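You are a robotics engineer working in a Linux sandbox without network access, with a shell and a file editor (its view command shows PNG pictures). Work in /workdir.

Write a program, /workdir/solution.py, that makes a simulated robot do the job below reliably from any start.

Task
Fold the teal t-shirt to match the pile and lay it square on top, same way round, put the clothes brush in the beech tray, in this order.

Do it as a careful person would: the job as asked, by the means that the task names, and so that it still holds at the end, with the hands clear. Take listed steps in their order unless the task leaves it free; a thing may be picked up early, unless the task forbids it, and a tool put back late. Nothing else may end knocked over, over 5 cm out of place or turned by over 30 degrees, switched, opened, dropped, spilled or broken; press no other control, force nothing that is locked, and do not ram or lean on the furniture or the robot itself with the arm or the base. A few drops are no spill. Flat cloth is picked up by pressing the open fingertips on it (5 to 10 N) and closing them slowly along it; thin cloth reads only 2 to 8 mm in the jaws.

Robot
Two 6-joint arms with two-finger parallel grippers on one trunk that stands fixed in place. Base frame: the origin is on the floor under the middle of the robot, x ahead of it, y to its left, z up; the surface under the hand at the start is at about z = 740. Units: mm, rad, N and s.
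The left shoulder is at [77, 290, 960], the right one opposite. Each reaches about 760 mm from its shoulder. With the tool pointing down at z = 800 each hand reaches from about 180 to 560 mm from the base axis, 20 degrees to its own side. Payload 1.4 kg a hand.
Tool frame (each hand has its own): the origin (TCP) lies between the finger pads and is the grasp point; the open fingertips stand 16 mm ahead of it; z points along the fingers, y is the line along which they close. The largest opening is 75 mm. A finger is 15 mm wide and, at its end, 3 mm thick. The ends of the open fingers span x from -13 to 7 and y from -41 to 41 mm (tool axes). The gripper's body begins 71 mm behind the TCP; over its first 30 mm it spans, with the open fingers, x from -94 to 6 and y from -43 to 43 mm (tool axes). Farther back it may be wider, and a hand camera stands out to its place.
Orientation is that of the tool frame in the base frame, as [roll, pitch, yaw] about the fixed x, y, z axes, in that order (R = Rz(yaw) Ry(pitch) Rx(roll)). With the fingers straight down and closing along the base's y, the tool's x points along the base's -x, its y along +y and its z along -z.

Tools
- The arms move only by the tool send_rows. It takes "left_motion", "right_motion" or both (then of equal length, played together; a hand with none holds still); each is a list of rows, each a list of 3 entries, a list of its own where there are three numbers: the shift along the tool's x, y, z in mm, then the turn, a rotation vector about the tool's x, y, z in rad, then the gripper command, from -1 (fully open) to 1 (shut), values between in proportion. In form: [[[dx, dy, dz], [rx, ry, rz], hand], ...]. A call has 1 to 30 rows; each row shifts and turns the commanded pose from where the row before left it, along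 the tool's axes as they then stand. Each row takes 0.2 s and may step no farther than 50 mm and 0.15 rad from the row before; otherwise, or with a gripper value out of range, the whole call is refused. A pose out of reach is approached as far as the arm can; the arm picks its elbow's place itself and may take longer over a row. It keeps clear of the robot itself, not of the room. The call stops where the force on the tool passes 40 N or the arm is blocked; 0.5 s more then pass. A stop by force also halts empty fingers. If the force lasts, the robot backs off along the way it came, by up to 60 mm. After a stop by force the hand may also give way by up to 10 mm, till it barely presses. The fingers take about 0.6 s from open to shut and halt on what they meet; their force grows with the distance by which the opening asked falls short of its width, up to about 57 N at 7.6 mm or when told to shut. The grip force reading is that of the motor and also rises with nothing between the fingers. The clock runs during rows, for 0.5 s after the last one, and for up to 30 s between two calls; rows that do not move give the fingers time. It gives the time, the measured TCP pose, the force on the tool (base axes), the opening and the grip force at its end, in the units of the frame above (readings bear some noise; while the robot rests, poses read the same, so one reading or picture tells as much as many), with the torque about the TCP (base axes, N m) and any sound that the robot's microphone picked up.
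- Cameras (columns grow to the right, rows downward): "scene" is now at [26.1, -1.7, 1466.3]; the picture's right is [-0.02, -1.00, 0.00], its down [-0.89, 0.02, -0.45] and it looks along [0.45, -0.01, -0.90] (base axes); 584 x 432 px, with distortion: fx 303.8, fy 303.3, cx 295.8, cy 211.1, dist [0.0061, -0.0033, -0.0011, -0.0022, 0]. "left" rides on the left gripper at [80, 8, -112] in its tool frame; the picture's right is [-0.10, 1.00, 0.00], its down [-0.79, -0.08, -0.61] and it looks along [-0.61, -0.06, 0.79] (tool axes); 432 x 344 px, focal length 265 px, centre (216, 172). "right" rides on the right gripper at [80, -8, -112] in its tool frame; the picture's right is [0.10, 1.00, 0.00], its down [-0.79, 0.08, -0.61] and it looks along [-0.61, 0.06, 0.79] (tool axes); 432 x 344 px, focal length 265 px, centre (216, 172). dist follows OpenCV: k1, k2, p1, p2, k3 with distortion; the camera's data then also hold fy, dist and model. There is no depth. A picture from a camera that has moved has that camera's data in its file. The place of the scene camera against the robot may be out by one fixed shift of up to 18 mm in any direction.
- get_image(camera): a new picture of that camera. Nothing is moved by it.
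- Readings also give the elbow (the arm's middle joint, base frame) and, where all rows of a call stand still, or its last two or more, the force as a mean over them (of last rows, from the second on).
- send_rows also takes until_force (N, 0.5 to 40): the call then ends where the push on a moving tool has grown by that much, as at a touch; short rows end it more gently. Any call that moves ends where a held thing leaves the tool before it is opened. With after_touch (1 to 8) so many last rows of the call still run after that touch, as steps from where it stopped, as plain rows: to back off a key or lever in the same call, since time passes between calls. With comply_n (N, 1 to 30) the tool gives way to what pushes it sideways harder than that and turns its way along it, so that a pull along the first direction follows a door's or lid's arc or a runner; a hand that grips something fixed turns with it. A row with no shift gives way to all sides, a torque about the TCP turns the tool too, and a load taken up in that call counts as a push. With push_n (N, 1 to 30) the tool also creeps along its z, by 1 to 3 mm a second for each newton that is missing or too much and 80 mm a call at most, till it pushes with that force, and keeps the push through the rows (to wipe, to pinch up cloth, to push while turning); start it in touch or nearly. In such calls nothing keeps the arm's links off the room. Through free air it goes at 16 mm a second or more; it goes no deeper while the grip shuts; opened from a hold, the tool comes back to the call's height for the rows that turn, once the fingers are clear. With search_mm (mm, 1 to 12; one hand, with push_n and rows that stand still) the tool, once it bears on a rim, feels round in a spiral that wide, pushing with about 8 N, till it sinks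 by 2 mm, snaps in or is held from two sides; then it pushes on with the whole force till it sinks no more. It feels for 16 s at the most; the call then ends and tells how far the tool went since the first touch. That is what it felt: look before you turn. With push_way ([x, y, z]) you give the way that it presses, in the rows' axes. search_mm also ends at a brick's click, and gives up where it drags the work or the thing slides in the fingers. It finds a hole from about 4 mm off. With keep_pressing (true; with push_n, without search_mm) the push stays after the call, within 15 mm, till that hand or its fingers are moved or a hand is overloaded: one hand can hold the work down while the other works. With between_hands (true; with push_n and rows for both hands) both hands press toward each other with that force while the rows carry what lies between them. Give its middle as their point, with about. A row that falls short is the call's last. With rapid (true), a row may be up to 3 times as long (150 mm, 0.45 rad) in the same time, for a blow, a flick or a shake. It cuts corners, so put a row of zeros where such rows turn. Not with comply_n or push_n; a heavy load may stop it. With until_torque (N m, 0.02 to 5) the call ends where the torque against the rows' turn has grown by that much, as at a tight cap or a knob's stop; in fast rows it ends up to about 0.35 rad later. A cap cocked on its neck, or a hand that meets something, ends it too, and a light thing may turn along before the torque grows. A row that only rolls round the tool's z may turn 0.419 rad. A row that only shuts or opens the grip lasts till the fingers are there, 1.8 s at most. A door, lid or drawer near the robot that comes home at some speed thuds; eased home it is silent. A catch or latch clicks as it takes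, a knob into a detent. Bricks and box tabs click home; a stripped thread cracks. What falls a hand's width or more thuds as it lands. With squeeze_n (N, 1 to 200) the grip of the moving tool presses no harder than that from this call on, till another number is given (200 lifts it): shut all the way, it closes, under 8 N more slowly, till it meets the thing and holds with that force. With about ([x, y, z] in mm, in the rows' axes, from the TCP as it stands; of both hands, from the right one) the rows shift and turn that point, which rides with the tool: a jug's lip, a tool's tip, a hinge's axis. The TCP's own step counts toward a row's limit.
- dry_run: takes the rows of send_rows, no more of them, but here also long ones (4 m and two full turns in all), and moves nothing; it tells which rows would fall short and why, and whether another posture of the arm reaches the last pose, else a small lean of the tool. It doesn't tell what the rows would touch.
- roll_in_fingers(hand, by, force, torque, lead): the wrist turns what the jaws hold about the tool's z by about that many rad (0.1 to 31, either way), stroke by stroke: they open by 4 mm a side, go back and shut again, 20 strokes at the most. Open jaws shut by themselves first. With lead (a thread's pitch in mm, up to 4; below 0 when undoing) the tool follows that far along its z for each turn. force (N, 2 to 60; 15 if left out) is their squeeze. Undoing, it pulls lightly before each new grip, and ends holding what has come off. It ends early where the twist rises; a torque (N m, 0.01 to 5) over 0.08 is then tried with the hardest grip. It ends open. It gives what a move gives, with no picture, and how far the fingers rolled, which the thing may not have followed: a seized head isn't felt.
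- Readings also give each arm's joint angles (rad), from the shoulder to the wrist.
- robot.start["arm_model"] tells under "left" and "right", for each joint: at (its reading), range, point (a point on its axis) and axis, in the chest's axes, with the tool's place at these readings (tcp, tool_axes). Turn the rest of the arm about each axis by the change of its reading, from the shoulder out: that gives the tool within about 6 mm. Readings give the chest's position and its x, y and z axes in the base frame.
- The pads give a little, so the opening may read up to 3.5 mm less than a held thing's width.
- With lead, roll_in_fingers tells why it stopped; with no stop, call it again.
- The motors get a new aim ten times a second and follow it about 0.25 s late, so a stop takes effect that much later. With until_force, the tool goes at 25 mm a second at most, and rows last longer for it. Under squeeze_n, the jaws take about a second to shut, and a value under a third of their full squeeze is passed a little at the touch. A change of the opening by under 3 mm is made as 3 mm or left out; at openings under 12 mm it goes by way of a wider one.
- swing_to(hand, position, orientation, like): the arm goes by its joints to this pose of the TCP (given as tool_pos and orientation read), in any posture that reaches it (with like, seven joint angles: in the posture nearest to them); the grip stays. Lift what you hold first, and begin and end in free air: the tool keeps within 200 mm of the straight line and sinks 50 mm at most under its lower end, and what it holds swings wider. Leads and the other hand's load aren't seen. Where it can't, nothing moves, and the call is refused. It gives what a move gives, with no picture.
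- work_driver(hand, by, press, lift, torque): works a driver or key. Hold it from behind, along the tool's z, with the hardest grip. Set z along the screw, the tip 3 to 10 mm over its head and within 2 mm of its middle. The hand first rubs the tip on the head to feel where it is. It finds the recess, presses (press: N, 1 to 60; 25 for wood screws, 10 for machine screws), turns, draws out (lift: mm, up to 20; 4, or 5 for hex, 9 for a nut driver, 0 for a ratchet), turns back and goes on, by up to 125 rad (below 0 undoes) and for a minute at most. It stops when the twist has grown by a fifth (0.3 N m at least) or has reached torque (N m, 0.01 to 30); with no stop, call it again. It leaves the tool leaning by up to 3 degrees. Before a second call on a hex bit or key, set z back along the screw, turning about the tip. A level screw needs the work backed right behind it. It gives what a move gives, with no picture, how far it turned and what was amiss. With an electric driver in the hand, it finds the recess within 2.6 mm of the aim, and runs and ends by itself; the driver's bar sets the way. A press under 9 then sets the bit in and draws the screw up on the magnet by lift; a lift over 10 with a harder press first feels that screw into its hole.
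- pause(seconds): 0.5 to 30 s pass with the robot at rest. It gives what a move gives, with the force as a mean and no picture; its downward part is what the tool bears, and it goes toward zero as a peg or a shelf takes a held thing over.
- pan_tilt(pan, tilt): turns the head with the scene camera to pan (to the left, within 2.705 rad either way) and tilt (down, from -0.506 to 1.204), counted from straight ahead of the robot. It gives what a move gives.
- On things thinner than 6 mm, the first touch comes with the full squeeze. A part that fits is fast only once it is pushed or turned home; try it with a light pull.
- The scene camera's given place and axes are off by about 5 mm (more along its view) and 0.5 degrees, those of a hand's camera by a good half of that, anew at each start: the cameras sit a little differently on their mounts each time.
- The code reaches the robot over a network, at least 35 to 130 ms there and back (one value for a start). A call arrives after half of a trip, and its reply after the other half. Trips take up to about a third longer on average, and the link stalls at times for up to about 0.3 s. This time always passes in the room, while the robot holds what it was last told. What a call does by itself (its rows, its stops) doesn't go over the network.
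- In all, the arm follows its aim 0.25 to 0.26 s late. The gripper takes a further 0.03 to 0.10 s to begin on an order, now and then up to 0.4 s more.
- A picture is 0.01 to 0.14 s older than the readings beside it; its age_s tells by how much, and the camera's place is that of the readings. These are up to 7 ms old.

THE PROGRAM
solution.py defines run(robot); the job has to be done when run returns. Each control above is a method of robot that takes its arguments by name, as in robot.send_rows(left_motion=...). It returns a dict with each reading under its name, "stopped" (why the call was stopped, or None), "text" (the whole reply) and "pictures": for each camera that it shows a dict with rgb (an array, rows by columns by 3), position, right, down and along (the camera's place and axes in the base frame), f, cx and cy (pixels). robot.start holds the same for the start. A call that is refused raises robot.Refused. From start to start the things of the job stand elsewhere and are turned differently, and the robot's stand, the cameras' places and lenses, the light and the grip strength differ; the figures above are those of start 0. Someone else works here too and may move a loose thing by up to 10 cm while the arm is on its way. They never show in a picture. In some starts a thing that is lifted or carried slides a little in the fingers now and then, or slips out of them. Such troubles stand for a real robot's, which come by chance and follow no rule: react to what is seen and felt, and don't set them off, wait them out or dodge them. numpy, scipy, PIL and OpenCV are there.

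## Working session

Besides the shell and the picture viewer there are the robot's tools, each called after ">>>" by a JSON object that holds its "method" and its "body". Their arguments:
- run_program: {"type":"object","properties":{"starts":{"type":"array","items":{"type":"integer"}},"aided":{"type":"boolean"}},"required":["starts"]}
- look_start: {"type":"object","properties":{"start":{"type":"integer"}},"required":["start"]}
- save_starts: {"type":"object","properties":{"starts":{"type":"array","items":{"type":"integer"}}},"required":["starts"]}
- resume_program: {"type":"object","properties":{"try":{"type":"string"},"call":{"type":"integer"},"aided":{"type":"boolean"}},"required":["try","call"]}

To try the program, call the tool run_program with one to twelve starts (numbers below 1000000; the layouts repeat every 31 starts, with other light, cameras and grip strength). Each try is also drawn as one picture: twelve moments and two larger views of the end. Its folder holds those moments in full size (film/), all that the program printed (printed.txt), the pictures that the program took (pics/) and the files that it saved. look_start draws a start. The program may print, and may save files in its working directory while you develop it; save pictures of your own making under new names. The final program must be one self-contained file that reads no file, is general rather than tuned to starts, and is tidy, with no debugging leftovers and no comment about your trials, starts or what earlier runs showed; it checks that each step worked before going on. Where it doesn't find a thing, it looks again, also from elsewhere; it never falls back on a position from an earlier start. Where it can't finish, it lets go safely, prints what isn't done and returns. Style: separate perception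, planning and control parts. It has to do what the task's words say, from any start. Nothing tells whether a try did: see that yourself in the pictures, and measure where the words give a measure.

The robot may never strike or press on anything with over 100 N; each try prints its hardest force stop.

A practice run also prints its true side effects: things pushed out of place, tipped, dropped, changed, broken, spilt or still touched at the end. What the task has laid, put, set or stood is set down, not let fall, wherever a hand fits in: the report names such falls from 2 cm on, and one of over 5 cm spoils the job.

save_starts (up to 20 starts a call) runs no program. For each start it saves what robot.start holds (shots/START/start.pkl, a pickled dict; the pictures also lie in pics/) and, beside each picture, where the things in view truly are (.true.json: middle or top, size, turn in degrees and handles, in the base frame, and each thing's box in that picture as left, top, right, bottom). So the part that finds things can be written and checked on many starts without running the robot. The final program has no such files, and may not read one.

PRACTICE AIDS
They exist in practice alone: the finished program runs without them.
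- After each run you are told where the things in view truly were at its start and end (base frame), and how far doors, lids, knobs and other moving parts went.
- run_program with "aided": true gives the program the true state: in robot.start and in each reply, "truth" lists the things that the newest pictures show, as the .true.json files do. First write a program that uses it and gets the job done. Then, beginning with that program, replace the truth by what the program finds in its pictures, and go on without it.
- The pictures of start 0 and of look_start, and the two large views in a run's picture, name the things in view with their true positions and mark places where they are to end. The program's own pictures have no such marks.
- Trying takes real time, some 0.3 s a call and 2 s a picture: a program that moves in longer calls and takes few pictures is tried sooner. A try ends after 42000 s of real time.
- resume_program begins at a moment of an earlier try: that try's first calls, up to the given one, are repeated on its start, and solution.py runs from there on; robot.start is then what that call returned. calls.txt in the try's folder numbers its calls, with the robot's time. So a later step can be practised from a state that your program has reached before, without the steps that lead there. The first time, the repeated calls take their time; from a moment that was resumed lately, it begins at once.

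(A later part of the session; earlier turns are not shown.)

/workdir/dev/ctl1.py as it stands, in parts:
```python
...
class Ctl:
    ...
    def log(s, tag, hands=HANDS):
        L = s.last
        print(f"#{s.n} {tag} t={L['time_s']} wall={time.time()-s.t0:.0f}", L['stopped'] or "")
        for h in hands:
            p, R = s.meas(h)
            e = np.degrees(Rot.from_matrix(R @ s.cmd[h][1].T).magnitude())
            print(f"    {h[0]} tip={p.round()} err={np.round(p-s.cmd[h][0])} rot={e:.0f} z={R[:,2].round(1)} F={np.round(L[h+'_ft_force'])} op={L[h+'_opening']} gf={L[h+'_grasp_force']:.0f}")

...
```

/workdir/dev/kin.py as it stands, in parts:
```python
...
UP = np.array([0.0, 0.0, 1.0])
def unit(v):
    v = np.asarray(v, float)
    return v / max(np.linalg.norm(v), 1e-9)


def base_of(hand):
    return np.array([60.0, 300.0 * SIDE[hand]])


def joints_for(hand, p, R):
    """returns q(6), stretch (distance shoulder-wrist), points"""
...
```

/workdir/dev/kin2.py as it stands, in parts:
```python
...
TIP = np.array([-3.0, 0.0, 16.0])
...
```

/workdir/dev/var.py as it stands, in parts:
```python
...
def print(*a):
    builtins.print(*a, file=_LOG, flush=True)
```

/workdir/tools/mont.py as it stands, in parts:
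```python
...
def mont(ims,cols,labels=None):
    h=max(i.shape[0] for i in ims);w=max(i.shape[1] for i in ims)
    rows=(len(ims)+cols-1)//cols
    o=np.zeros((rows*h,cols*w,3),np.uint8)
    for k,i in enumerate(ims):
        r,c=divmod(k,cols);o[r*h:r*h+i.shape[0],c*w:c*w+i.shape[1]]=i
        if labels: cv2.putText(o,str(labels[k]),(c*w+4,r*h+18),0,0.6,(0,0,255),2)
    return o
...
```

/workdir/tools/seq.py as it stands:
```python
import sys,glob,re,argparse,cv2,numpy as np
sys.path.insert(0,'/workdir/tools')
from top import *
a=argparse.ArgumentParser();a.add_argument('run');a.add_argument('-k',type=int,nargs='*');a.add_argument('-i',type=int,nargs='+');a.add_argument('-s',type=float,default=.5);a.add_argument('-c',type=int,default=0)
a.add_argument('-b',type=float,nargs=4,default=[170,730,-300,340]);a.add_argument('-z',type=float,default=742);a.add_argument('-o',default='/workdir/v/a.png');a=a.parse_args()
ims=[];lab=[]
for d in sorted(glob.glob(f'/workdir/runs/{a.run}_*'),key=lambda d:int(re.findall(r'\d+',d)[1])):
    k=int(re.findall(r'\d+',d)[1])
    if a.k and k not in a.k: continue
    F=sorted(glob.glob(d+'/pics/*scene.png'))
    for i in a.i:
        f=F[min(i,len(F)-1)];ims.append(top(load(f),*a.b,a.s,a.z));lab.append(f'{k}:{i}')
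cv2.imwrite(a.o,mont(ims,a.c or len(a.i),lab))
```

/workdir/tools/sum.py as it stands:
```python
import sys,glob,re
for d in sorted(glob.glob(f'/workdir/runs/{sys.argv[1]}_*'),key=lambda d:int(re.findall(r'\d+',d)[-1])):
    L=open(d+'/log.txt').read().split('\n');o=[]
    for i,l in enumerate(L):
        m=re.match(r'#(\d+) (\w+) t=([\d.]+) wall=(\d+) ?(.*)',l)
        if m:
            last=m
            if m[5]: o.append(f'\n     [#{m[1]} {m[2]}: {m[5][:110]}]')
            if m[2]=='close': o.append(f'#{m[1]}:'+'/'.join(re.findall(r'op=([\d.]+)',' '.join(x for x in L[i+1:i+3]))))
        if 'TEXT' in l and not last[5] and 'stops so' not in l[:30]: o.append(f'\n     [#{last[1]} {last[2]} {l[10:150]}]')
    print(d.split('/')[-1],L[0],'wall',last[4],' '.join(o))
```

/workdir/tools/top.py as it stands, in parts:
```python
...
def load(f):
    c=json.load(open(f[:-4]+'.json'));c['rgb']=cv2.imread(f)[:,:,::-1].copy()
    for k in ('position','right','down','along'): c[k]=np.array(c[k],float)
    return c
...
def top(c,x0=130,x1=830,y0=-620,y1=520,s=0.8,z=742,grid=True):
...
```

```bash
cd /workdir; python3 tools/sum.py 009; python3 tools/seq.py 009 -i 4 -s 1 -c 3 -b 260 620 -280 320; tail -22 runs/009_start0/log.txt; grep -h strip runs/009*/log.txt
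```

```text
009_start0 variant 0 wall 1006 #4:3.1 #7:2.7 #17:2.7/3.4 #19:3.4/4.1 #21:1.4 
     [#26 lay right hand out of reach, approached as far as the arm can: row 3 (row 3: the arm would meet the other arm; short by 8.0 mm and 0.122 rad)']]
009_start31 variant 1 wall 840 #4:4.6 #7:3.0 #17:3.8/3.0 #19:3.5 
     [#24 lay right hand out of reach, approached as far as the arm can: row 3 (row 3: the arm would meet the other arm; short by 8.0 mm and 0.122 rad)']]
009_start62 variant 2 wall 910 #4:3.2 #7:2.9 #17:2.6/3.2 #19:2.9/3.8 #21:1.7
009_start93 variant 3 wall 698 #4:3.2 #7:4.1 #17:5.6/5.8 
     [#22 lay right hand out of reach, approached as far as the arm can: row 10 (row 10: the arm would meet the other arm; short by 3.0 mm and 0.087 rad)']
009_start124 variant 4 wall 811 #4:3.1 #7:2.8 #17:2.8/3.1 #19:4.5/3.9 
     [#24 lay right hand out of reach, approached as far as the arm can: row 4 (row 4: the arm would meet the other arm; short by 7.0 mm and 0.14 rad)']]
009_start155 variant 5 wall 1256 #4:2.1 #6:2.1 #8:2.7 #11:2.7 #21:3.9/2.7 #23:3.6 
     [#29 open: stopped in row 11 (right hand): the arm was blocked; the commanded pose is now the measured one]
#20 retry t=56.3 wall=679 
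    l tip=[359.  18. 764.] err=[-3.  3. -6.] rot=1 z=[ 0.4 -0.3 -0.9] F=[-1.  1. -1.] op=46.2 gf=0
#21 close t=60.3 wall=804 
    l tip=[386.  -5. 748.] err=[ 24. -20.  29.] rot=7 z=[ 0.5 -0.3 -0.8] F=[-4.  4. 10.] op=1.4 gf=55
   RESYNC
#22 up t=65.3 wall=925 
    l tip=[ 381.  -16. 1046.] err=[2. 3. 1.] rot=1 z=[ 0.4 -0.5 -0.8] F=[-2.  3. -3.] op=1.0 gf=54
    r tip=[ 487. -111. 1045.] err=[ 1. -1. -0.] rot=1 z=[ 0.3  0.3 -0.9] F=[3. 0. 1.] op=3.7 gf=57
   truth c [441, -83, 932] own [[354, -45, 807], [471, -140, 822], [469, -115, 821], [401, -60, 840]] neck [473, -91, 814] top 1059.0 open 0.13 cor [[529, -172], [547, -92], [355, 26], [341, -73]]
#23 pic scene
#24 over t=68.7 wall=986 
    l tip=[ 449. -311. 1012.] err=[  8.  13. -33.] rot=6 z=[ 0.4 -0.8 -0.4] F=[-3.  9. -4.] op=1.0 gf=54
    r tip=[ 434. -467. 1051.] err=[-7. -2.  6.] rot=2 z=[-0.  -0.9 -0.4] F=[ 2. -2.  3.] op=3.7 gf=56
   truth c [438, -431, 926] own [[401, -325, 783], [414, -525, 841], [429, -507, 842], [432, -335, 801]] neck [456, -509, 834] top 1070.0 open 0.15 cor [[452, -571], [468, -298], [392, -321], [357, -524]]
#25 pic scene
#26 lay t=70.0 wall=1006 
    l tip=[ 436. -323. 1019.] err=[82.  2. 83.] rot=16 z=[ 0.4 -0.9 -0.3] F=[ 1. -2. -0.] op=1.0 gf=54
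    r tip=[ 439. -465. 1025.] err=[86.  0. 89.] rot=52 z=[ 0.1 -1.  -0.3] F=[3. 1. 1.] op=3.7 gf=57
   TEXT ['right hand out of reach, approached as far as the arm can: row 3 (row 3: the arm would meet the other arm; short by 8.0 mm and 0.122 rad)']
   RESYNC
   truth c [438, -424, 911] own [[405, -319, 783], [415, -524, 817], [432, -506, 819], [424, -326, 806]] neck [463, -482, 808] top 1045.0 open 0.16 cor [[472, -560], [453, -272], [384, -309], [365, -534]]
#27 pic scene
strip 348.0 510.0 15.0
strip 347.0 519.5 11.0
strip 347.0 513.0 22.0
strip 354.5 501.0 13.5
strip 349.0 504.5 15.5
strip 352.5 514.0 10.0
```

View /workdir/v/a.png

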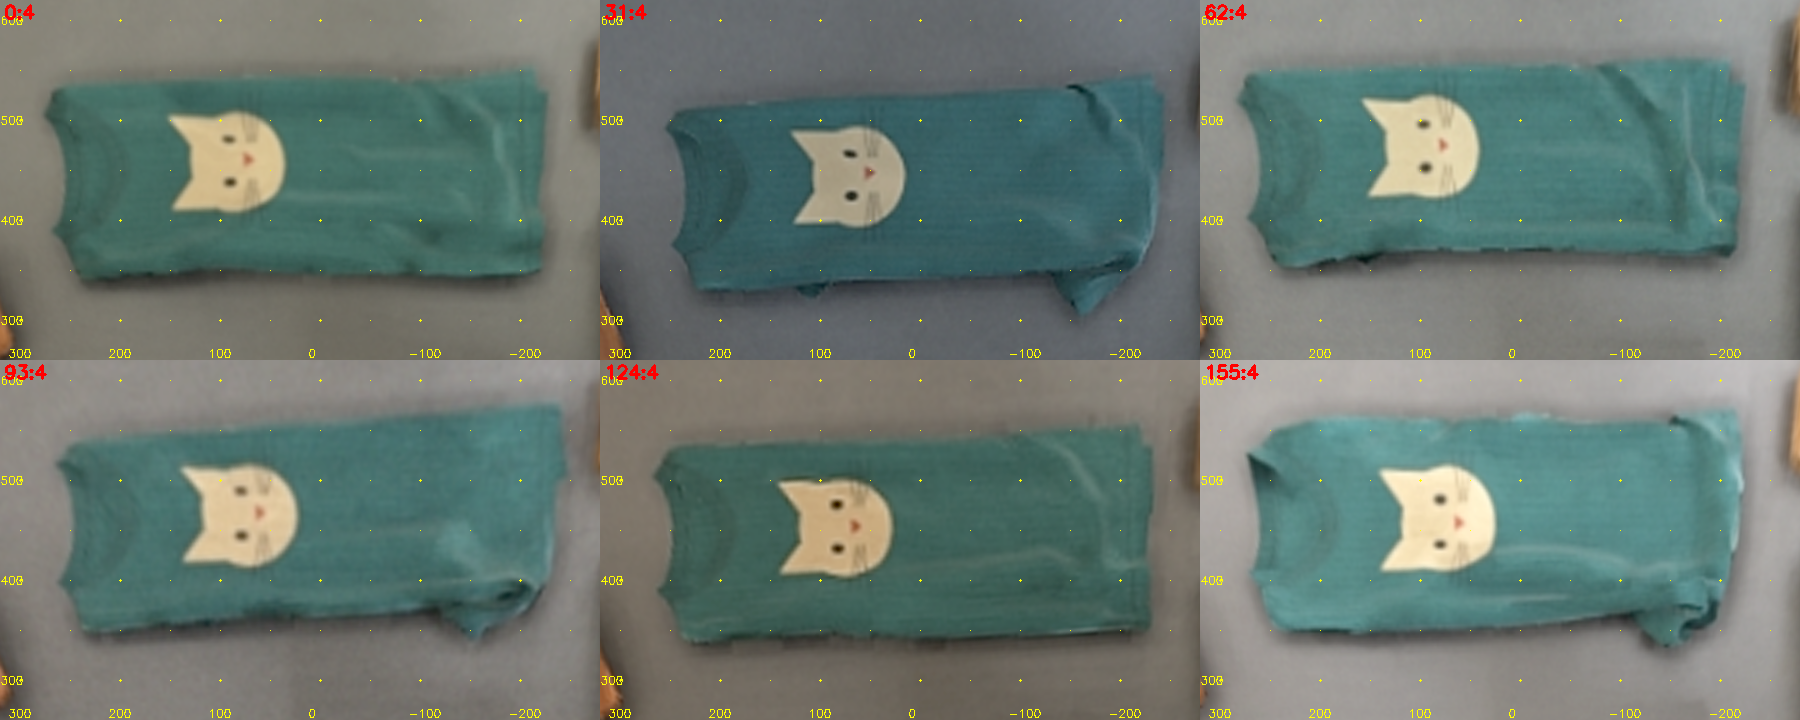

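View /workdir/runs/009_start155/film.png

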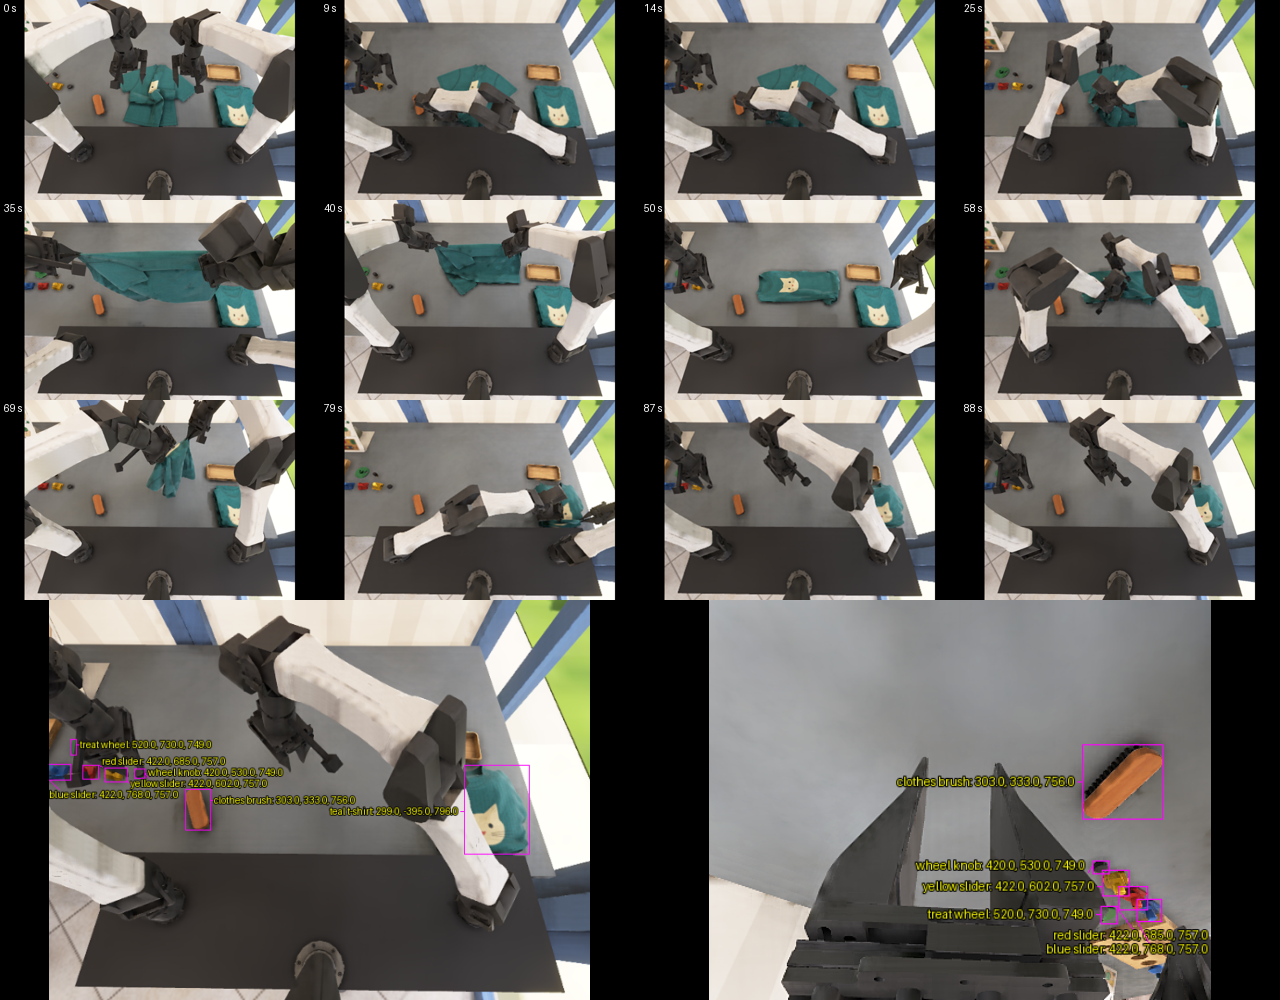

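```bash
cd /workdir
cat tools/mont.py; python3 - <<'E'
import glob,cv2,sys
sys.path.insert(0,'tools')
from mont import mont
ims=[];lab=[]
for k in (0,62,93,124,155):
    F=sorted(glob.glob(f'runs/009_start{k}/pics/*scene.png'))
    for i,(x0,x1) in ((5,(200,460)),(6,(324,584))):
        im=cv2.imread(F[i])[20:300,x0:x1];ims.append(cv2.resize(im,None,fx=1.5,fy=1.5,interpolation=cv2.INTER_CUBIC));lab.append(f'{k}:{i}')
cv2.imwrite('v/a.png',mont(ims[::2]+ims[1::2],5,lab[::2]+lab[1::2]))
E
cat runs/009_start124/calls.txt | cut -c1-100 | head -40
```

```text
import sys,cv2,numpy as np
def mont(ims,cols,labels=None):
    h=max(i.shape[0] for i in ims);w=max(i.shape[1] for i in ims)
    rows=(len(ims)+cols-1)//cols
    o=np.zeros((rows*h,cols*w,3),np.uint8)
    for k,i in enumerate(ims):
        r,c=divmod(k,cols);o[r*h:r*h+i.shape[0],c*w:c*w+i.shape[1]]=i
        if labels: cv2.putText(o,str(labels[k]),(c*w+4,r*h+18),0,0.6,(0,0,255),2)
    return o
if __name__=='__main__':
    out=sys.argv[1];cols=int(sys.argv[2]);s=float(sys.argv[3])
    ims=[cv2.resize(cv2.imread(f),None,fx=s,fy=s,interpolation=cv2.INTER_AREA if s<1 else cv2.INTER_CUBIC) for f in sys.argv[4:]]
    cv2.imwrite(out,mont(ims,cols,[f.split('/')[-1][:-4] if 'shots' not in f else f.split('/')[1] for f in sys.argv[4:]]))
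1 2.0 s send_rows
2 2.1 s get_image
3 5.8 s send_rows
4 10.3 s send_rows
5 12.9 s send_rows
6 16.0 s send_rows
7 19.4 s send_rows
8 26.1 s send_rows
9 26.2 s get_image
10 30.8 s send_rows
11 30.9 s get_image
12 35.2 s send_rows
13 37.5 s send_rows
14 41.4 s send_rows
15 41.5 s get_image
16 44.7 s send_rows
17 48.6 s send_rows
18 50.4 s send_rows
19 54.6 s send_rows
20 59.6 s send_rows
21 59.8 s get_image
22 63.0 s send_rows
23 63.1 s get_image
24 64.8 s send_rows
25 64.9 s get_image
```

View /workdir/v/a.png

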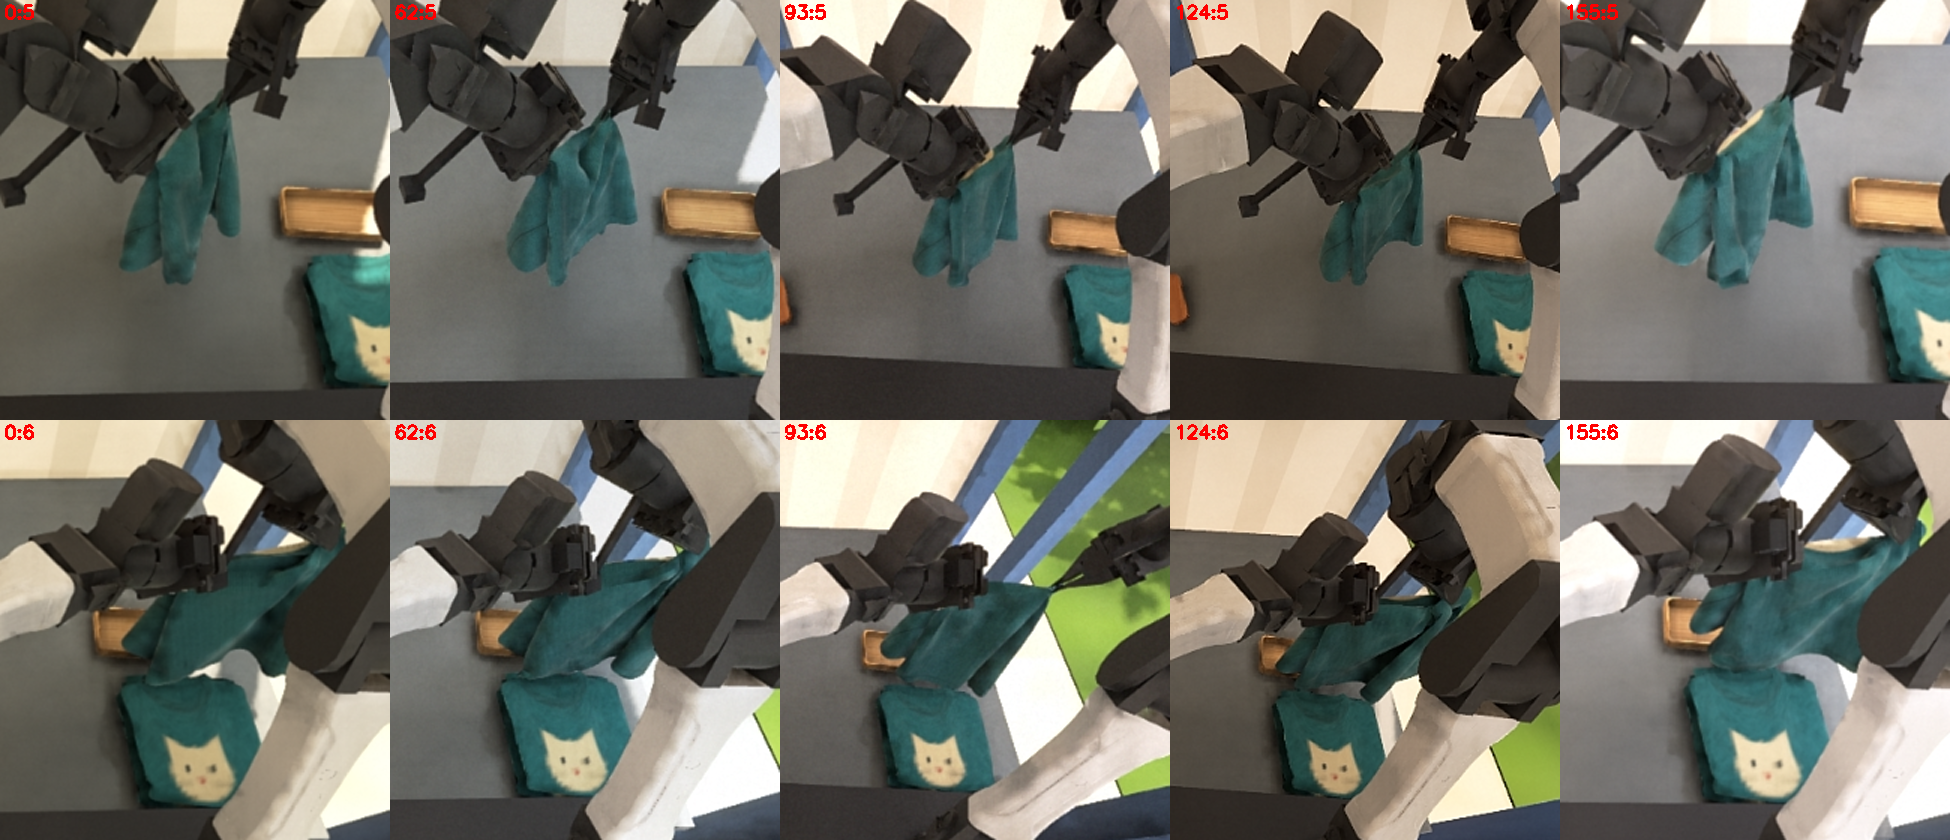

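```bash
cd /workdir
cat > tools/lay.py <<'E'
import json,numpy as np
def layout(s):
    T={}
    for c in ['scene','left','right']:
        for t in json.load(open(f'/workdir/shots/{s}/pics/000_{c}.true.json'))['things']:
            n=t['name']
            if n.startswith('folded') and t['centre'][2]<760: n='low'
            if n=='tee tray': n='beech tray';t=dict(t,centre=t['top'])
            T.setdefault(n,t)
    return T
E
python3 - <<'E'
import sys,cv2,numpy as np
sys.path.insert(0,'tools')
from lay import layout
from top import *
ims=[]
for s in range(20):
    ims.append(top(load(f'shots/{s}/pics/000_scene.png'),130,950,-650,750,.3))
cv2.imwrite('v/a.png',mont(ims,5,list(range(20))))
for s in range(20):
    t=layout(s).get('beech tray');print(s,t and (t['centre'][:2],t['yaw'],t.get('size')),end='; ')
E
```

```text
0 ([519.0, -367.0], -95.0, [180.0, 90.0]); 1 ([575.0, -381.0], -78.0, [180.0, 90.0]); 2 ([524.0, -376.0], -88.0, [180.0, 90.0]); 3 ([750.0, -297.0], -105.0, [180.0, 90.0]); 4 None; 5 ([617.0, -215.0], -110.0, [180.0, 90.0]); 6 ([619.0, -286.0], -120.0, [180.0, 90.0]); 7 ([550.0, -203.0], -100.0, [180.0, 90.0]); 8 None; 9 ([609.0, -296.0], -89.0, [190.0, 100.0, 25.0]); 10 ([531.0, -172.0], -100.0, [180.0, 90.0]); 11 ([664.0, -284.0], -102.0, [180.0, 90.0]); 12 ([625.0, -296.0], -76.0, [180.0, 90.0]); 13 ([651.0, -310.0], -110.0, [180.0, 90.0]); 14 None; 15 ([617.0, -312.0], -53.0, [180.0, 90.0]); 16 None; 17 ([601.0, -346.0], -100.0, [180.0, 90.0]); 18 ([610.0, -385.0], -95.0, [190.0, 100.0, 25.0]); 19 ([623.0, -361.0], -62.0, [190.0, 100.0, 25.0]); 
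```

View /workdir/v/a.png

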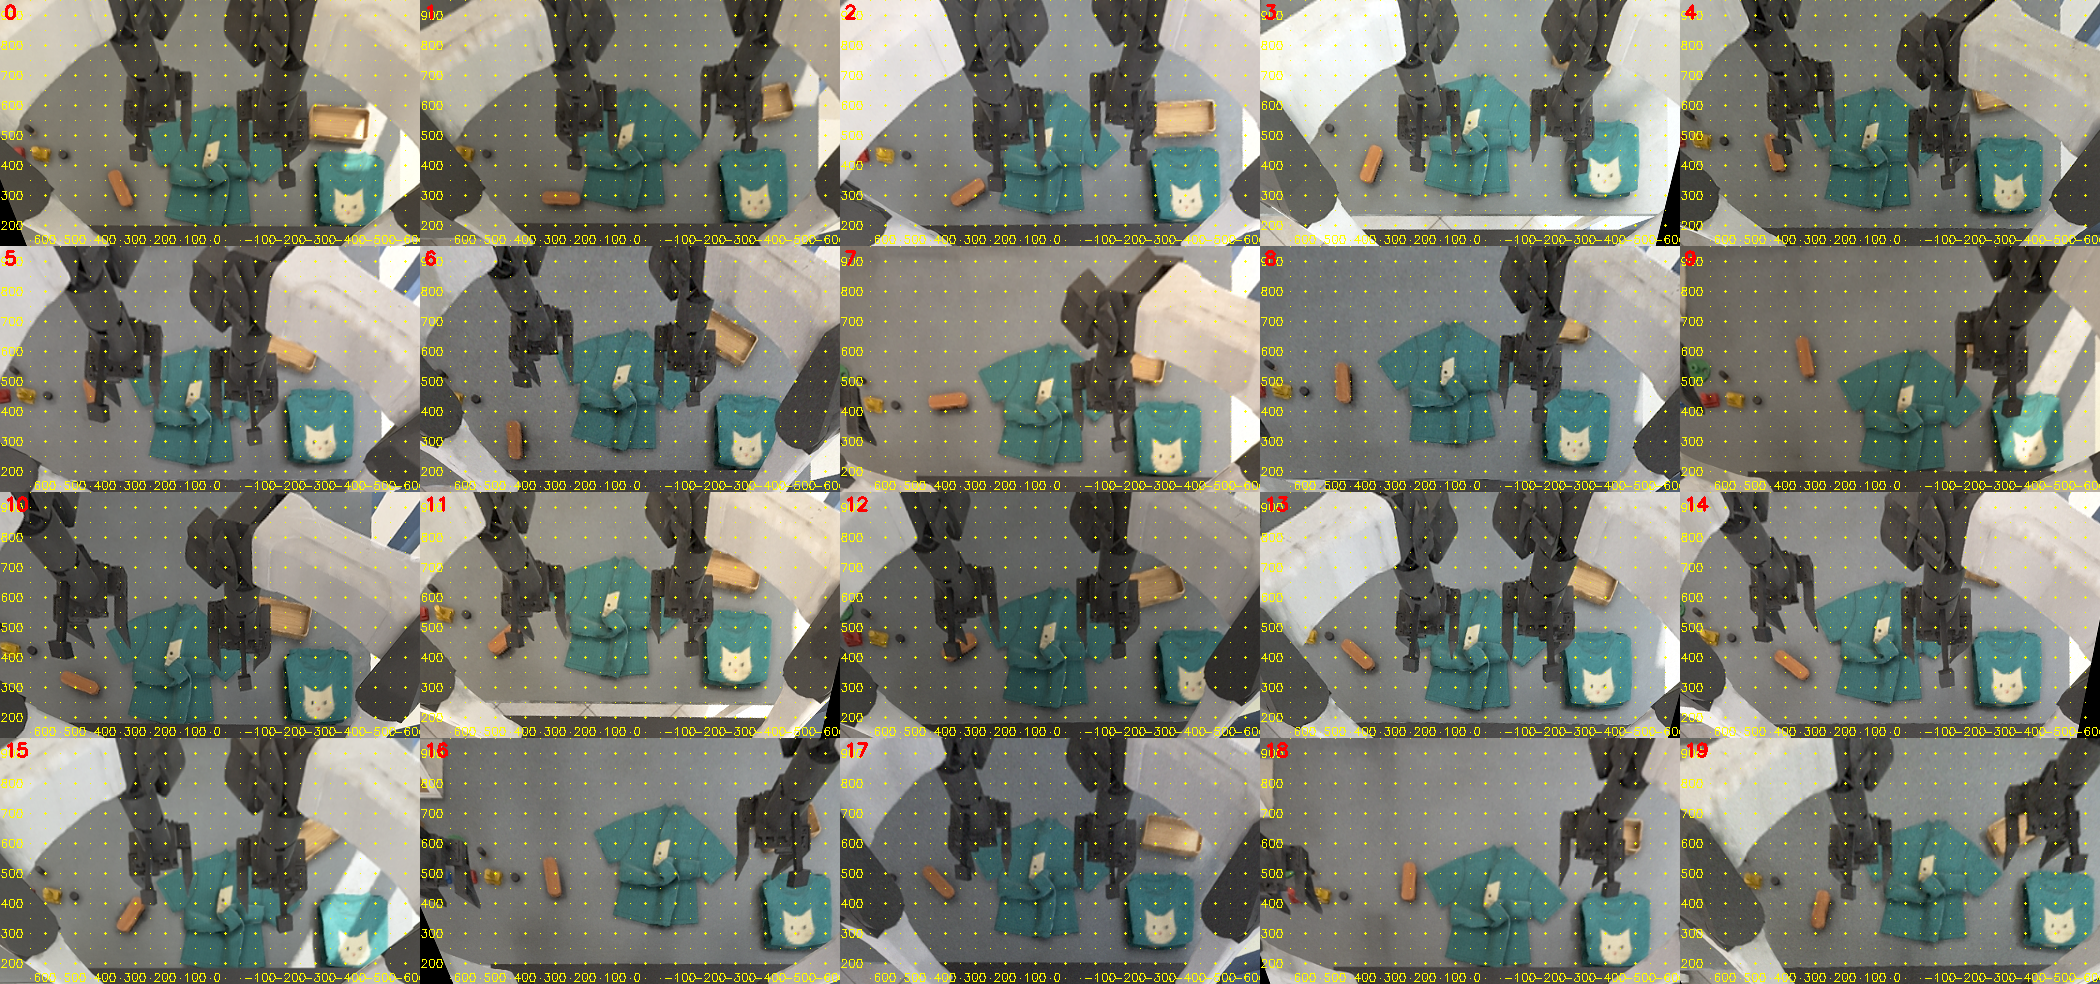

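```bash
cd /workdir
cat > tools/fitc.py <<'E'
import re,glob,numpy as np
exec(open('/workdir/dev/kin.py').read());exec(open('/workdir/dev/kin2.py').read())
V=lambda s:np.array(s.split(),float)
D=[]
for f in glob.glob('/workdir/runs/00[789]*/log.txt'):
    Rs={};tag=''
    for l in open(f):
        m=re.match(r'\s+pinch (\w+) \[(.*?)\] z \[(.*?)\] y \[(.*?)\]',l)
        if m: z=unit(V(m[3]));y=unit(V(m[4]));x=unit(np.cross(y,z));Rs[m[1][0]]=np.stack([x,np.cross(z,x),z],1)
        if l[0]=='#': tag=l.split()[1] if 'stopped' not in l else ''
        m=re.match(r'\s+([lr]) tip=\[(.*?)\] err=\[(.*?)\] rot=(\d+) z=\[(.*?)\] F=\[(.*?)\]',l)
        if m and tag=='close': D.append(('left' if m[1]=='l' else 'right',V(m[2]),V(m[3]),V(m[6]),Rs[m[1]],float(m[4])))
def jac(h,tip,R):
    q,L,(S,E,J,W)=joints_for(h,tip-R@TIP,R)
    b=base_of(h);er=unit([W[0]-b[0],W[1]-b[1],0]);el=np.cross(UP,er)
    ax=[UP,el,el,el,unit(np.cross(el,W-J)),R[:,2]];pt=[np.array([*b,0]),S,E,J,W,W]
    return np.stack([np.cross(a,tip-p) for a,p in zip(ax,pt)],1)/1000,er,np.stack(ax,1)
JJ=[jac(h,t,R) for h,t,e,F,R,r in D]
def pred(c):
    o=[]
    for (h,t,e,F,R,r),(J,er,A) in zip(D,JJ):
        dq=np.array([1,1,c[0],c[1],c[2],c[2]])*J[2];d=J@dq*1000;k=e[2]/d[2]
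        o.append((d*k,np.degrees(np.linalg.norm(A@dq*k)),k))
    return o
r=least_squares(lambda c:np.concatenate([np.r_[(p-d[2])[:2],ro-d[5]] for (p,ro,k),d in zip(pred(c),D)]),[1,4,4],loss='soft_l1');print(r.x,len(D),np.std(r.fun))
P=pred(r.x)
print('stiffness',np.median([d[3][2]/p[2] for p,d in zip(P,D)]))
rows=sorted([(round(np.linalg.norm(d[1][:2]-base_of(d[0]))),round(d[2]@j[1]),round(p[0]@j[1]),d[2][2],d[3][2],round(d[3]@j[1]),round(p[2]*80,1),d[5],round(p[1])) for d,p,j in zip(D,P,JJ)])
for x in rows[::12]: print(*x)
E
python3 tools/fitc.py
```

```text
[-0.0601914   3.27651121 -0.96664617] 186 14.419995380828539
stiffness 65.46707607854258
128 -12 -14 19.0 8.0 3 12.8 4.0 4
257 2 2 10.0 9.0 0 13.2 2.0 1
276 11 15 13.0 20.0 -3 15.8 3.0 4
294 30 16 15.0 6.0 1 15.9 6.0 4
322 4 3 10.0 7.0 -1 8.4 1.0 1
352 -1 0 -0.0 -1.0 3 -0.0 1.0 0
401 6 3 11.0 6.0 1 5.9 2.0 1
429 23 16 20.0 8.0 -3 8.4 5.0 4
442 30 19 25.0 9.0 -3 9.9 7.0 5
458 4 5 18.0 6.0 -2 7.4 1.0 2
464 4 4 13.0 4.0 -2 5.2 1.0 1
490 2 5 16.0 5.0 -2 5.8 1.0 2
536 11 11 17.0 6.0 -3 4.4 2.0 3
557 10 13 29.0 7.0 1 8.1 2.0 3
566 11 12 26.0 8.0 3 7.0 3.0 3
626 16 19 38.0 7.0 -2 8.0 4.0 5/workdir/tools/fitc.py:27: RuntimeWarning: divide by zero encountered in scalar divide
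  print('stiffness',np.median([d[3][2]/p[2] for p,d in zip(P,D)]))
```

```bash
cd /workdir && python3 - <<'E'
s=open('tools/fitc.py').read()
s=s.replace("if m and tag=='close':","if m and tag=='close' and V(m[3])[2]>6 and abs(V(m[3])).max()<45 and V(m[2])[2]<756:")
s=s.replace("[1,4,4],loss='soft_l1')","[1,4,4],loss='soft_l1',bounds=(0.5,30))").replace('::12','::10')
open('tools/fitc.py','w').write(s)
E
python3 tools/fitc.py; grep -A2 -E "^#(16|17|20|22) " runs/009_start124/log.txt
```

```text
[0.5        4.99081585 4.57402856] 170 4.602548776836128
stiffness 77.69148221679542
128 -12 -17 19.0 8.0 3 8.6 4.0 5
262 0 4 11.0 11.0 -1 11.9 2.0 1
273 6 9 19.0 16.0 0 19.2 4.0 2
285 36 26 17.0 10.0 1 14.2 8.0 6
319 29 25 19.0 7.0 0 12.8 6.0 6
340 4 8 8.0 6.0 -1 5.2 1.0 2
392 5 5 11.0 4.0 -3 5.4 1.0 1
420 5 5 11.0 5.0 0 4.8 1.0 1
438 25 20 20.0 5.0 -1 6.4 6.0 5
451 6 4 12.0 4.0 0 4.5 2.0 1
462 3 6 14.0 4.0 -3 5.0 1.0 2
471 3 6 14.0 5.0 2 4.8 1.0 2
502 0 7 17.0 5.0 -3 5.2 0.0 2
547 6 10 19.0 5.0 -3 4.8 2.0 3
557 10 15 29.0 7.0 1 7.1 2.0 4
562 15 12 23.0 5.0 -4 5.5 3.0 3
600 16 18 33.0 6.0 -7 6.5 4.0 5
#16 over t=44.7 wall=424 
    l tip=[351.  10. 775.] err=[ 4. -1.  5.] rot=1 z=[ 0.4 -0.3 -0.9] F=[0. 1. 2.] op=46.5 gf=0
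    r tip=[520.  12. 776.] err=[1. 1. 6.] rot=1 z=[ 0.3  0.1 -1. ] F=[-7. -5.  0.] op=44.8 gf=0
#17 close t=48.6 wall=463 
    l tip=[370.  -2. 749.] err=[ 23. -13.  20.] rot=6 z=[ 0.5 -0.3 -0.8] F=[-1.  1.  7.] op=2.8 gf=57
    r tip=[527.  20. 748.] err=[ 7.  9. 26.] rot=3 z=[ 0.3  0.1 -1. ] F=[2. 2. 8.] op=3.1 gf=57
--
#20 up t=59.6 wall=676 
    l tip=[ 376.  -18. 1044.] err=[ 3. -0. -1.] rot=1 z=[ 0.4 -0.5 -0.8] F=[-2.  2. -3.] op=4.2 gf=7
    r tip=[ 494. -119. 1036.] err=[ 0.  1. -9.] rot=2 z=[ 0.2  0.3 -0.9] F=[-5. -0. -3.] op=3.6 gf=57
--
#22 over t=63.0 wall=765 
    l tip=[ 445. -308. 1027.] err=[  4.   8. -18.] rot=3 z=[ 0.4 -0.9 -0.4] F=[-6. 10. -5.] op=4.2 gf=7
    r tip=[ 439. -468. 1046.] err=[-2.  6.  1.] rot=2 z=[-0.  -0.9 -0.5] F=[ 2. -0.  2.] op=3.6 gf=57
```

```bash
cd /workdir && grep -A2 -E "^#(18|19) " runs/009_start124/log.txt; grep -B2 -E "op=[0-9]\.[0-9] gf=([0-9]|[12][0-9])$" runs/00[789]*/log.txt | grep -v "op=0\.[0-9]" | grep -E "op=[1-9]\.[0-9] gf=([0-9]|[12][0-9])$" | cut -c1-140 | head -20; grep -A2 -E "^#(8|10|12) " runs/009_start{0,62,124}/log.txt | cut -d: -f2- | cut -d- -f2- | cut -c1-130
```

```text
#18 retry t=50.4 wall=486 
    l tip=[351.  12. 763.] err=[-3.  1. -7.] rot=1 z=[ 0.4 -0.3 -0.9] F=[-2.  1. -1.] op=46.5 gf=0
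    r tip=[513.   7. 760.] err=[  1.  -4. -10.] rot=1 z=[ 0.2  0.1 -1. ] F=[6. 4. 0.] op=45.9 gf=0
#19 close t=54.6 wall=554 
    l tip=[379.  -6. 749.] err=[ 25. -17.  25.] rot=7 z=[ 0.5 -0.3 -0.8] F=[-3.  1.  9.] op=4.5 gf=8
    r tip=[523.  22. 747.] err=[11. 11. 33.] rot=3 z=[ 0.3  0.2 -0.9] F=[2. 2. 9.] op=3.9 gf=57
runs/007_start155/log.txt:    r tip=[249. -44. 748.] err=[19. 15. 18.] rot=5 z=[ 0.1  0.4 -0.9] F=[-1. -3. 15.] op=8.1 gf=10
runs/007_start186/log.txt:    l tip=[531. 158. 742.] err=[ 2. -2. 15.] rot=1 z=[ 0. -0. -1.] F=[ 3. -0.  6.] op=4.8 gf=10
runs/007_start186/log.txt:    l tip=[ 774.  186. 1198.] err=[-1. -2. -0.] rot=0 z=[ 1.  -0.   0.2] F=[-8.  0. -4.] op=4.4 gf=8
runs/007_start186/log.txt:    l tip=[269. 183. 753.] err=[ 4. -5.  3.] rot=1 z=[-0.1 -0.  -1. ] F=[-2.  0.  2.] op=4.4 gf=9
runs/007_start217/log.txt:    r tip=[248. -32. 749.] err=[24. 16. 19.] rot=6 z=[ 0.1  0.4 -0.9] F=[-0. -2. 15.] op=7.1 gf=8
runs/007_start279/log.txt:    l tip=[177. 249. 750.] err=[-11.   5.  19.] rot=4 z=[-0.6  0.2 -0.8] F=[ 3. -1.  8.] op=4.0 gf=10
runs/007_start279/log.txt:    l tip=[206.  13. 773.] err=[  18. -262. -102.] rot=3 z=[-0.5  0.2 -0.8] F=[-2.  3.  1.] op=3.2 gf=7
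runs/007_start279/log.txt:    l tip=[264. 104. 743.] err=[15. -3. 17.] rot=3 z=[ 0.1 -0.4 -0.9] F=[ 1. -0.  1.] op=7.8 gf=0
runs/007_start31/log.txt:    r tip=[ 451. -146.  742.] err=[ 4.  5. 11.] rot=1 z=[ 0.  0. -1.] F=[-0.  1.  5.] op=4.3 gf=9
runs/007_start31/log.txt:    r tip=[ 773. -184. 1181.] err=[-2.  6. -0.] rot=0 z=[1.  0.  0.2] F=[-8. -1. -3.] op=4.3 gf=8
runs/007_start31/log.txt:    r tip=[ 306. -186.  754.] err=[6. 4. 4.] rot=2 z=[ 0.  0. -1.] F=[0. 0. 2.] op=4.3 gf=8
runs/007_start31/log.txt:    l tip=[352.  19. 747.] err=[ 1. -1. 10.] rot=0 z=[ 0. -0. -1.] F=[-1. -0.  6.] op=3.0 gf=6
runs/007_start31/log.txt:    l tip=[317. 248. 742.] err=[-1. -6. 11.] rot=2 z=[-0. -0. -1.] F=[-1. -1. 11.] op=4.1 gf=10
runs/007_start31/log.txt:    r tip=[ 316. -208.  742.] err=[ 1.  7. 11.] rot=2 z=[-0.  0. -1.] F=[-0.  0.  9.] op=5.1 gf=11
runs/007_start62/log.txt:    l tip=[357.  89. 747.] err=[ 0. -1. 10.] rot=0 z=[ 0. -0. -1.] F=[ 0. -1.  5.] op=6.4 gf=6
runs/007_start62/log.txt:    r tip=[260. -49. 747.] err=[14. 16. 21.] rot=5 z=[ 0.   0.4 -0.9] F=[-2. -3. 19.] op=7.8 gf=6
runs/007_start93/log.txt:    r tip=[ 281. -191.  741.] err=[ 2.  5. 10.] rot=1 z=[-0.  0. -1.] F=[-0.  0. 10.] op=4.9 gf=7
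runs/007_start93/log.txt:    r tip=[ 281. -191.  741.] err=[   2.   35. -134.] rot=17 z=[-0.  0. -1.] F=[-1. -0. 10.] op=4.7 gf=6
runs/008_start124/log.txt:    l tip=[517. 185. 743.] err=[ 2. -2. 14.] rot=1 z=[ 0. -0. -1.] F=[ 2. -1.  5.] op=3.4 gf=13
runs/008_start124/log.txt:    l tip=[ 774.  223. 1176.] err=[-1. -8.  1.] rot=1 z=[ 1.  -0.   0.2] F=[-7.  1. -2.] op=3.1 gf=13
#8 lift t=26.1 wall=346 
    l tip=[ 301.  234. 1146.] err=[-1. -0. -4.] rot=1 z=[ 0.7 -0.  -0.7] F=[2. 1. 1.] op=2.7 gf=57
    r tip=[ 302. -192. 1144.] err=[ 0.  2. -6.] rot=1 z=[ 0.7  0.  -0.7] F=[2. 0. 0.] op=3.1 gf=57
-
#10 lay t=30.9 wall=406 
    l tip=[586. 230. 897.] err=[-7. -4.  2.] rot=1 z=[ 0.6  0.  -0.8] F=[-4. -0. -0.] op=2.7 gf=57
    r tip=[ 589. -192.  895.] err=[-4.  2.  0.] rot=0 z=[ 0.6  0.  -0.8] F=[-4. -1. -0.] op=3.1 gf=57
-
#12 back t=35.4 wall=455 
    l tip=[344. 233. 755.] err=[ 5. -1.  3.] rot=1 z=[ 0.4 -0.  -0.9] F=[0. 0. 2.] op=2.7 gf=57
    r tip=[ 343. -190.  755.] err=[4. 4. 3.] rot=1 z=[ 0.4  0.  -0.9] F=[ 0. -0.  1.] op=3.1 gf=57
-
#8 lift t=25.1 wall=323 
    l tip=[ 301.  229. 1149.] err=[-1. -1. -1.] rot=1 z=[ 0.7 -0.  -0.7] F=[ 1.  2. -0.] op=2.6 gf=57
    r tip=[ 304. -187. 1144.] err=[ 2.  3. -6.] rot=1 z=[ 0.7  0.  -0.7] F=[ 2.  0. -1.] op=3.2 gf=57
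-
#10 lay t=30.5 wall=372 
    l tip=[633. 228. 853.] err=[-5. -2.  3.] rot=1 z=[ 0.6  0.  -0.8] F=[-6. -0.  0.] op=2.6 gf=57
    r tip=[ 635. -189.  853.] err=[-3.  1.  3.] rot=1 z=[ 0.6  0.  -0.8] F=[-4.  0. -0.] op=2.9 gf=57
-
#12 back t=34.9 wall=425 
    l tip=[344. 229. 755.] err=[ 5. -1.  3.] rot=1 z=[ 0.4 -0.  -0.9] F=[0. 2. 2.] op=2.6 gf=57
    r tip=[ 345. -187.  756.] err=[6. 3. 4.] rot=1 z=[ 0.4  0.  -0.9] F=[ 0. -0.  2.] op=2.9 gf=57
-
#8 lift t=26.1 wall=321 
    l tip=[ 302.  236. 1150.] err=[-0. -1.  0.] rot=1 z=[ 0.7 -0.  -0.7] F=[0. 1. 1.] op=2.8 gf=57
    r tip=[ 305. -194. 1145.] err=[ 3.  3. -5.] rot=1 z=[ 0.7  0.  -0.7] F=[ 0.  0. -2.] op=3.1 gf=50
-
#10 lay t=30.8 wall=361 
    l tip=[555. 236. 924.] err=[-8. -1. -1.] rot=1 z=[ 0.6  0.  -0.8] F=[-6. -0. -2.] op=2.5 gf=57
    r tip=[ 561. -196.  925.] err=[-2.  1. -0.] rot=1 z=[ 0.6  0.  -0.8] F=[-5. -1. -1.] op=3.1 gf=50
-
#12 back t=35.2 wall=407 
    l tip=[344. 237. 755.] err=[ 5. -1.  3.] rot=1 z=[ 0.4 -0.  -0.9] F=[1. 1. 1.] op=2.5 gf=57
    r tip=[ 344. -194.  754.] err=[5. 3. 2.] rot=1 z=[ 0.4  0.  -0.9] F=[2. 0. 2.] op=2.8 gf=50
```

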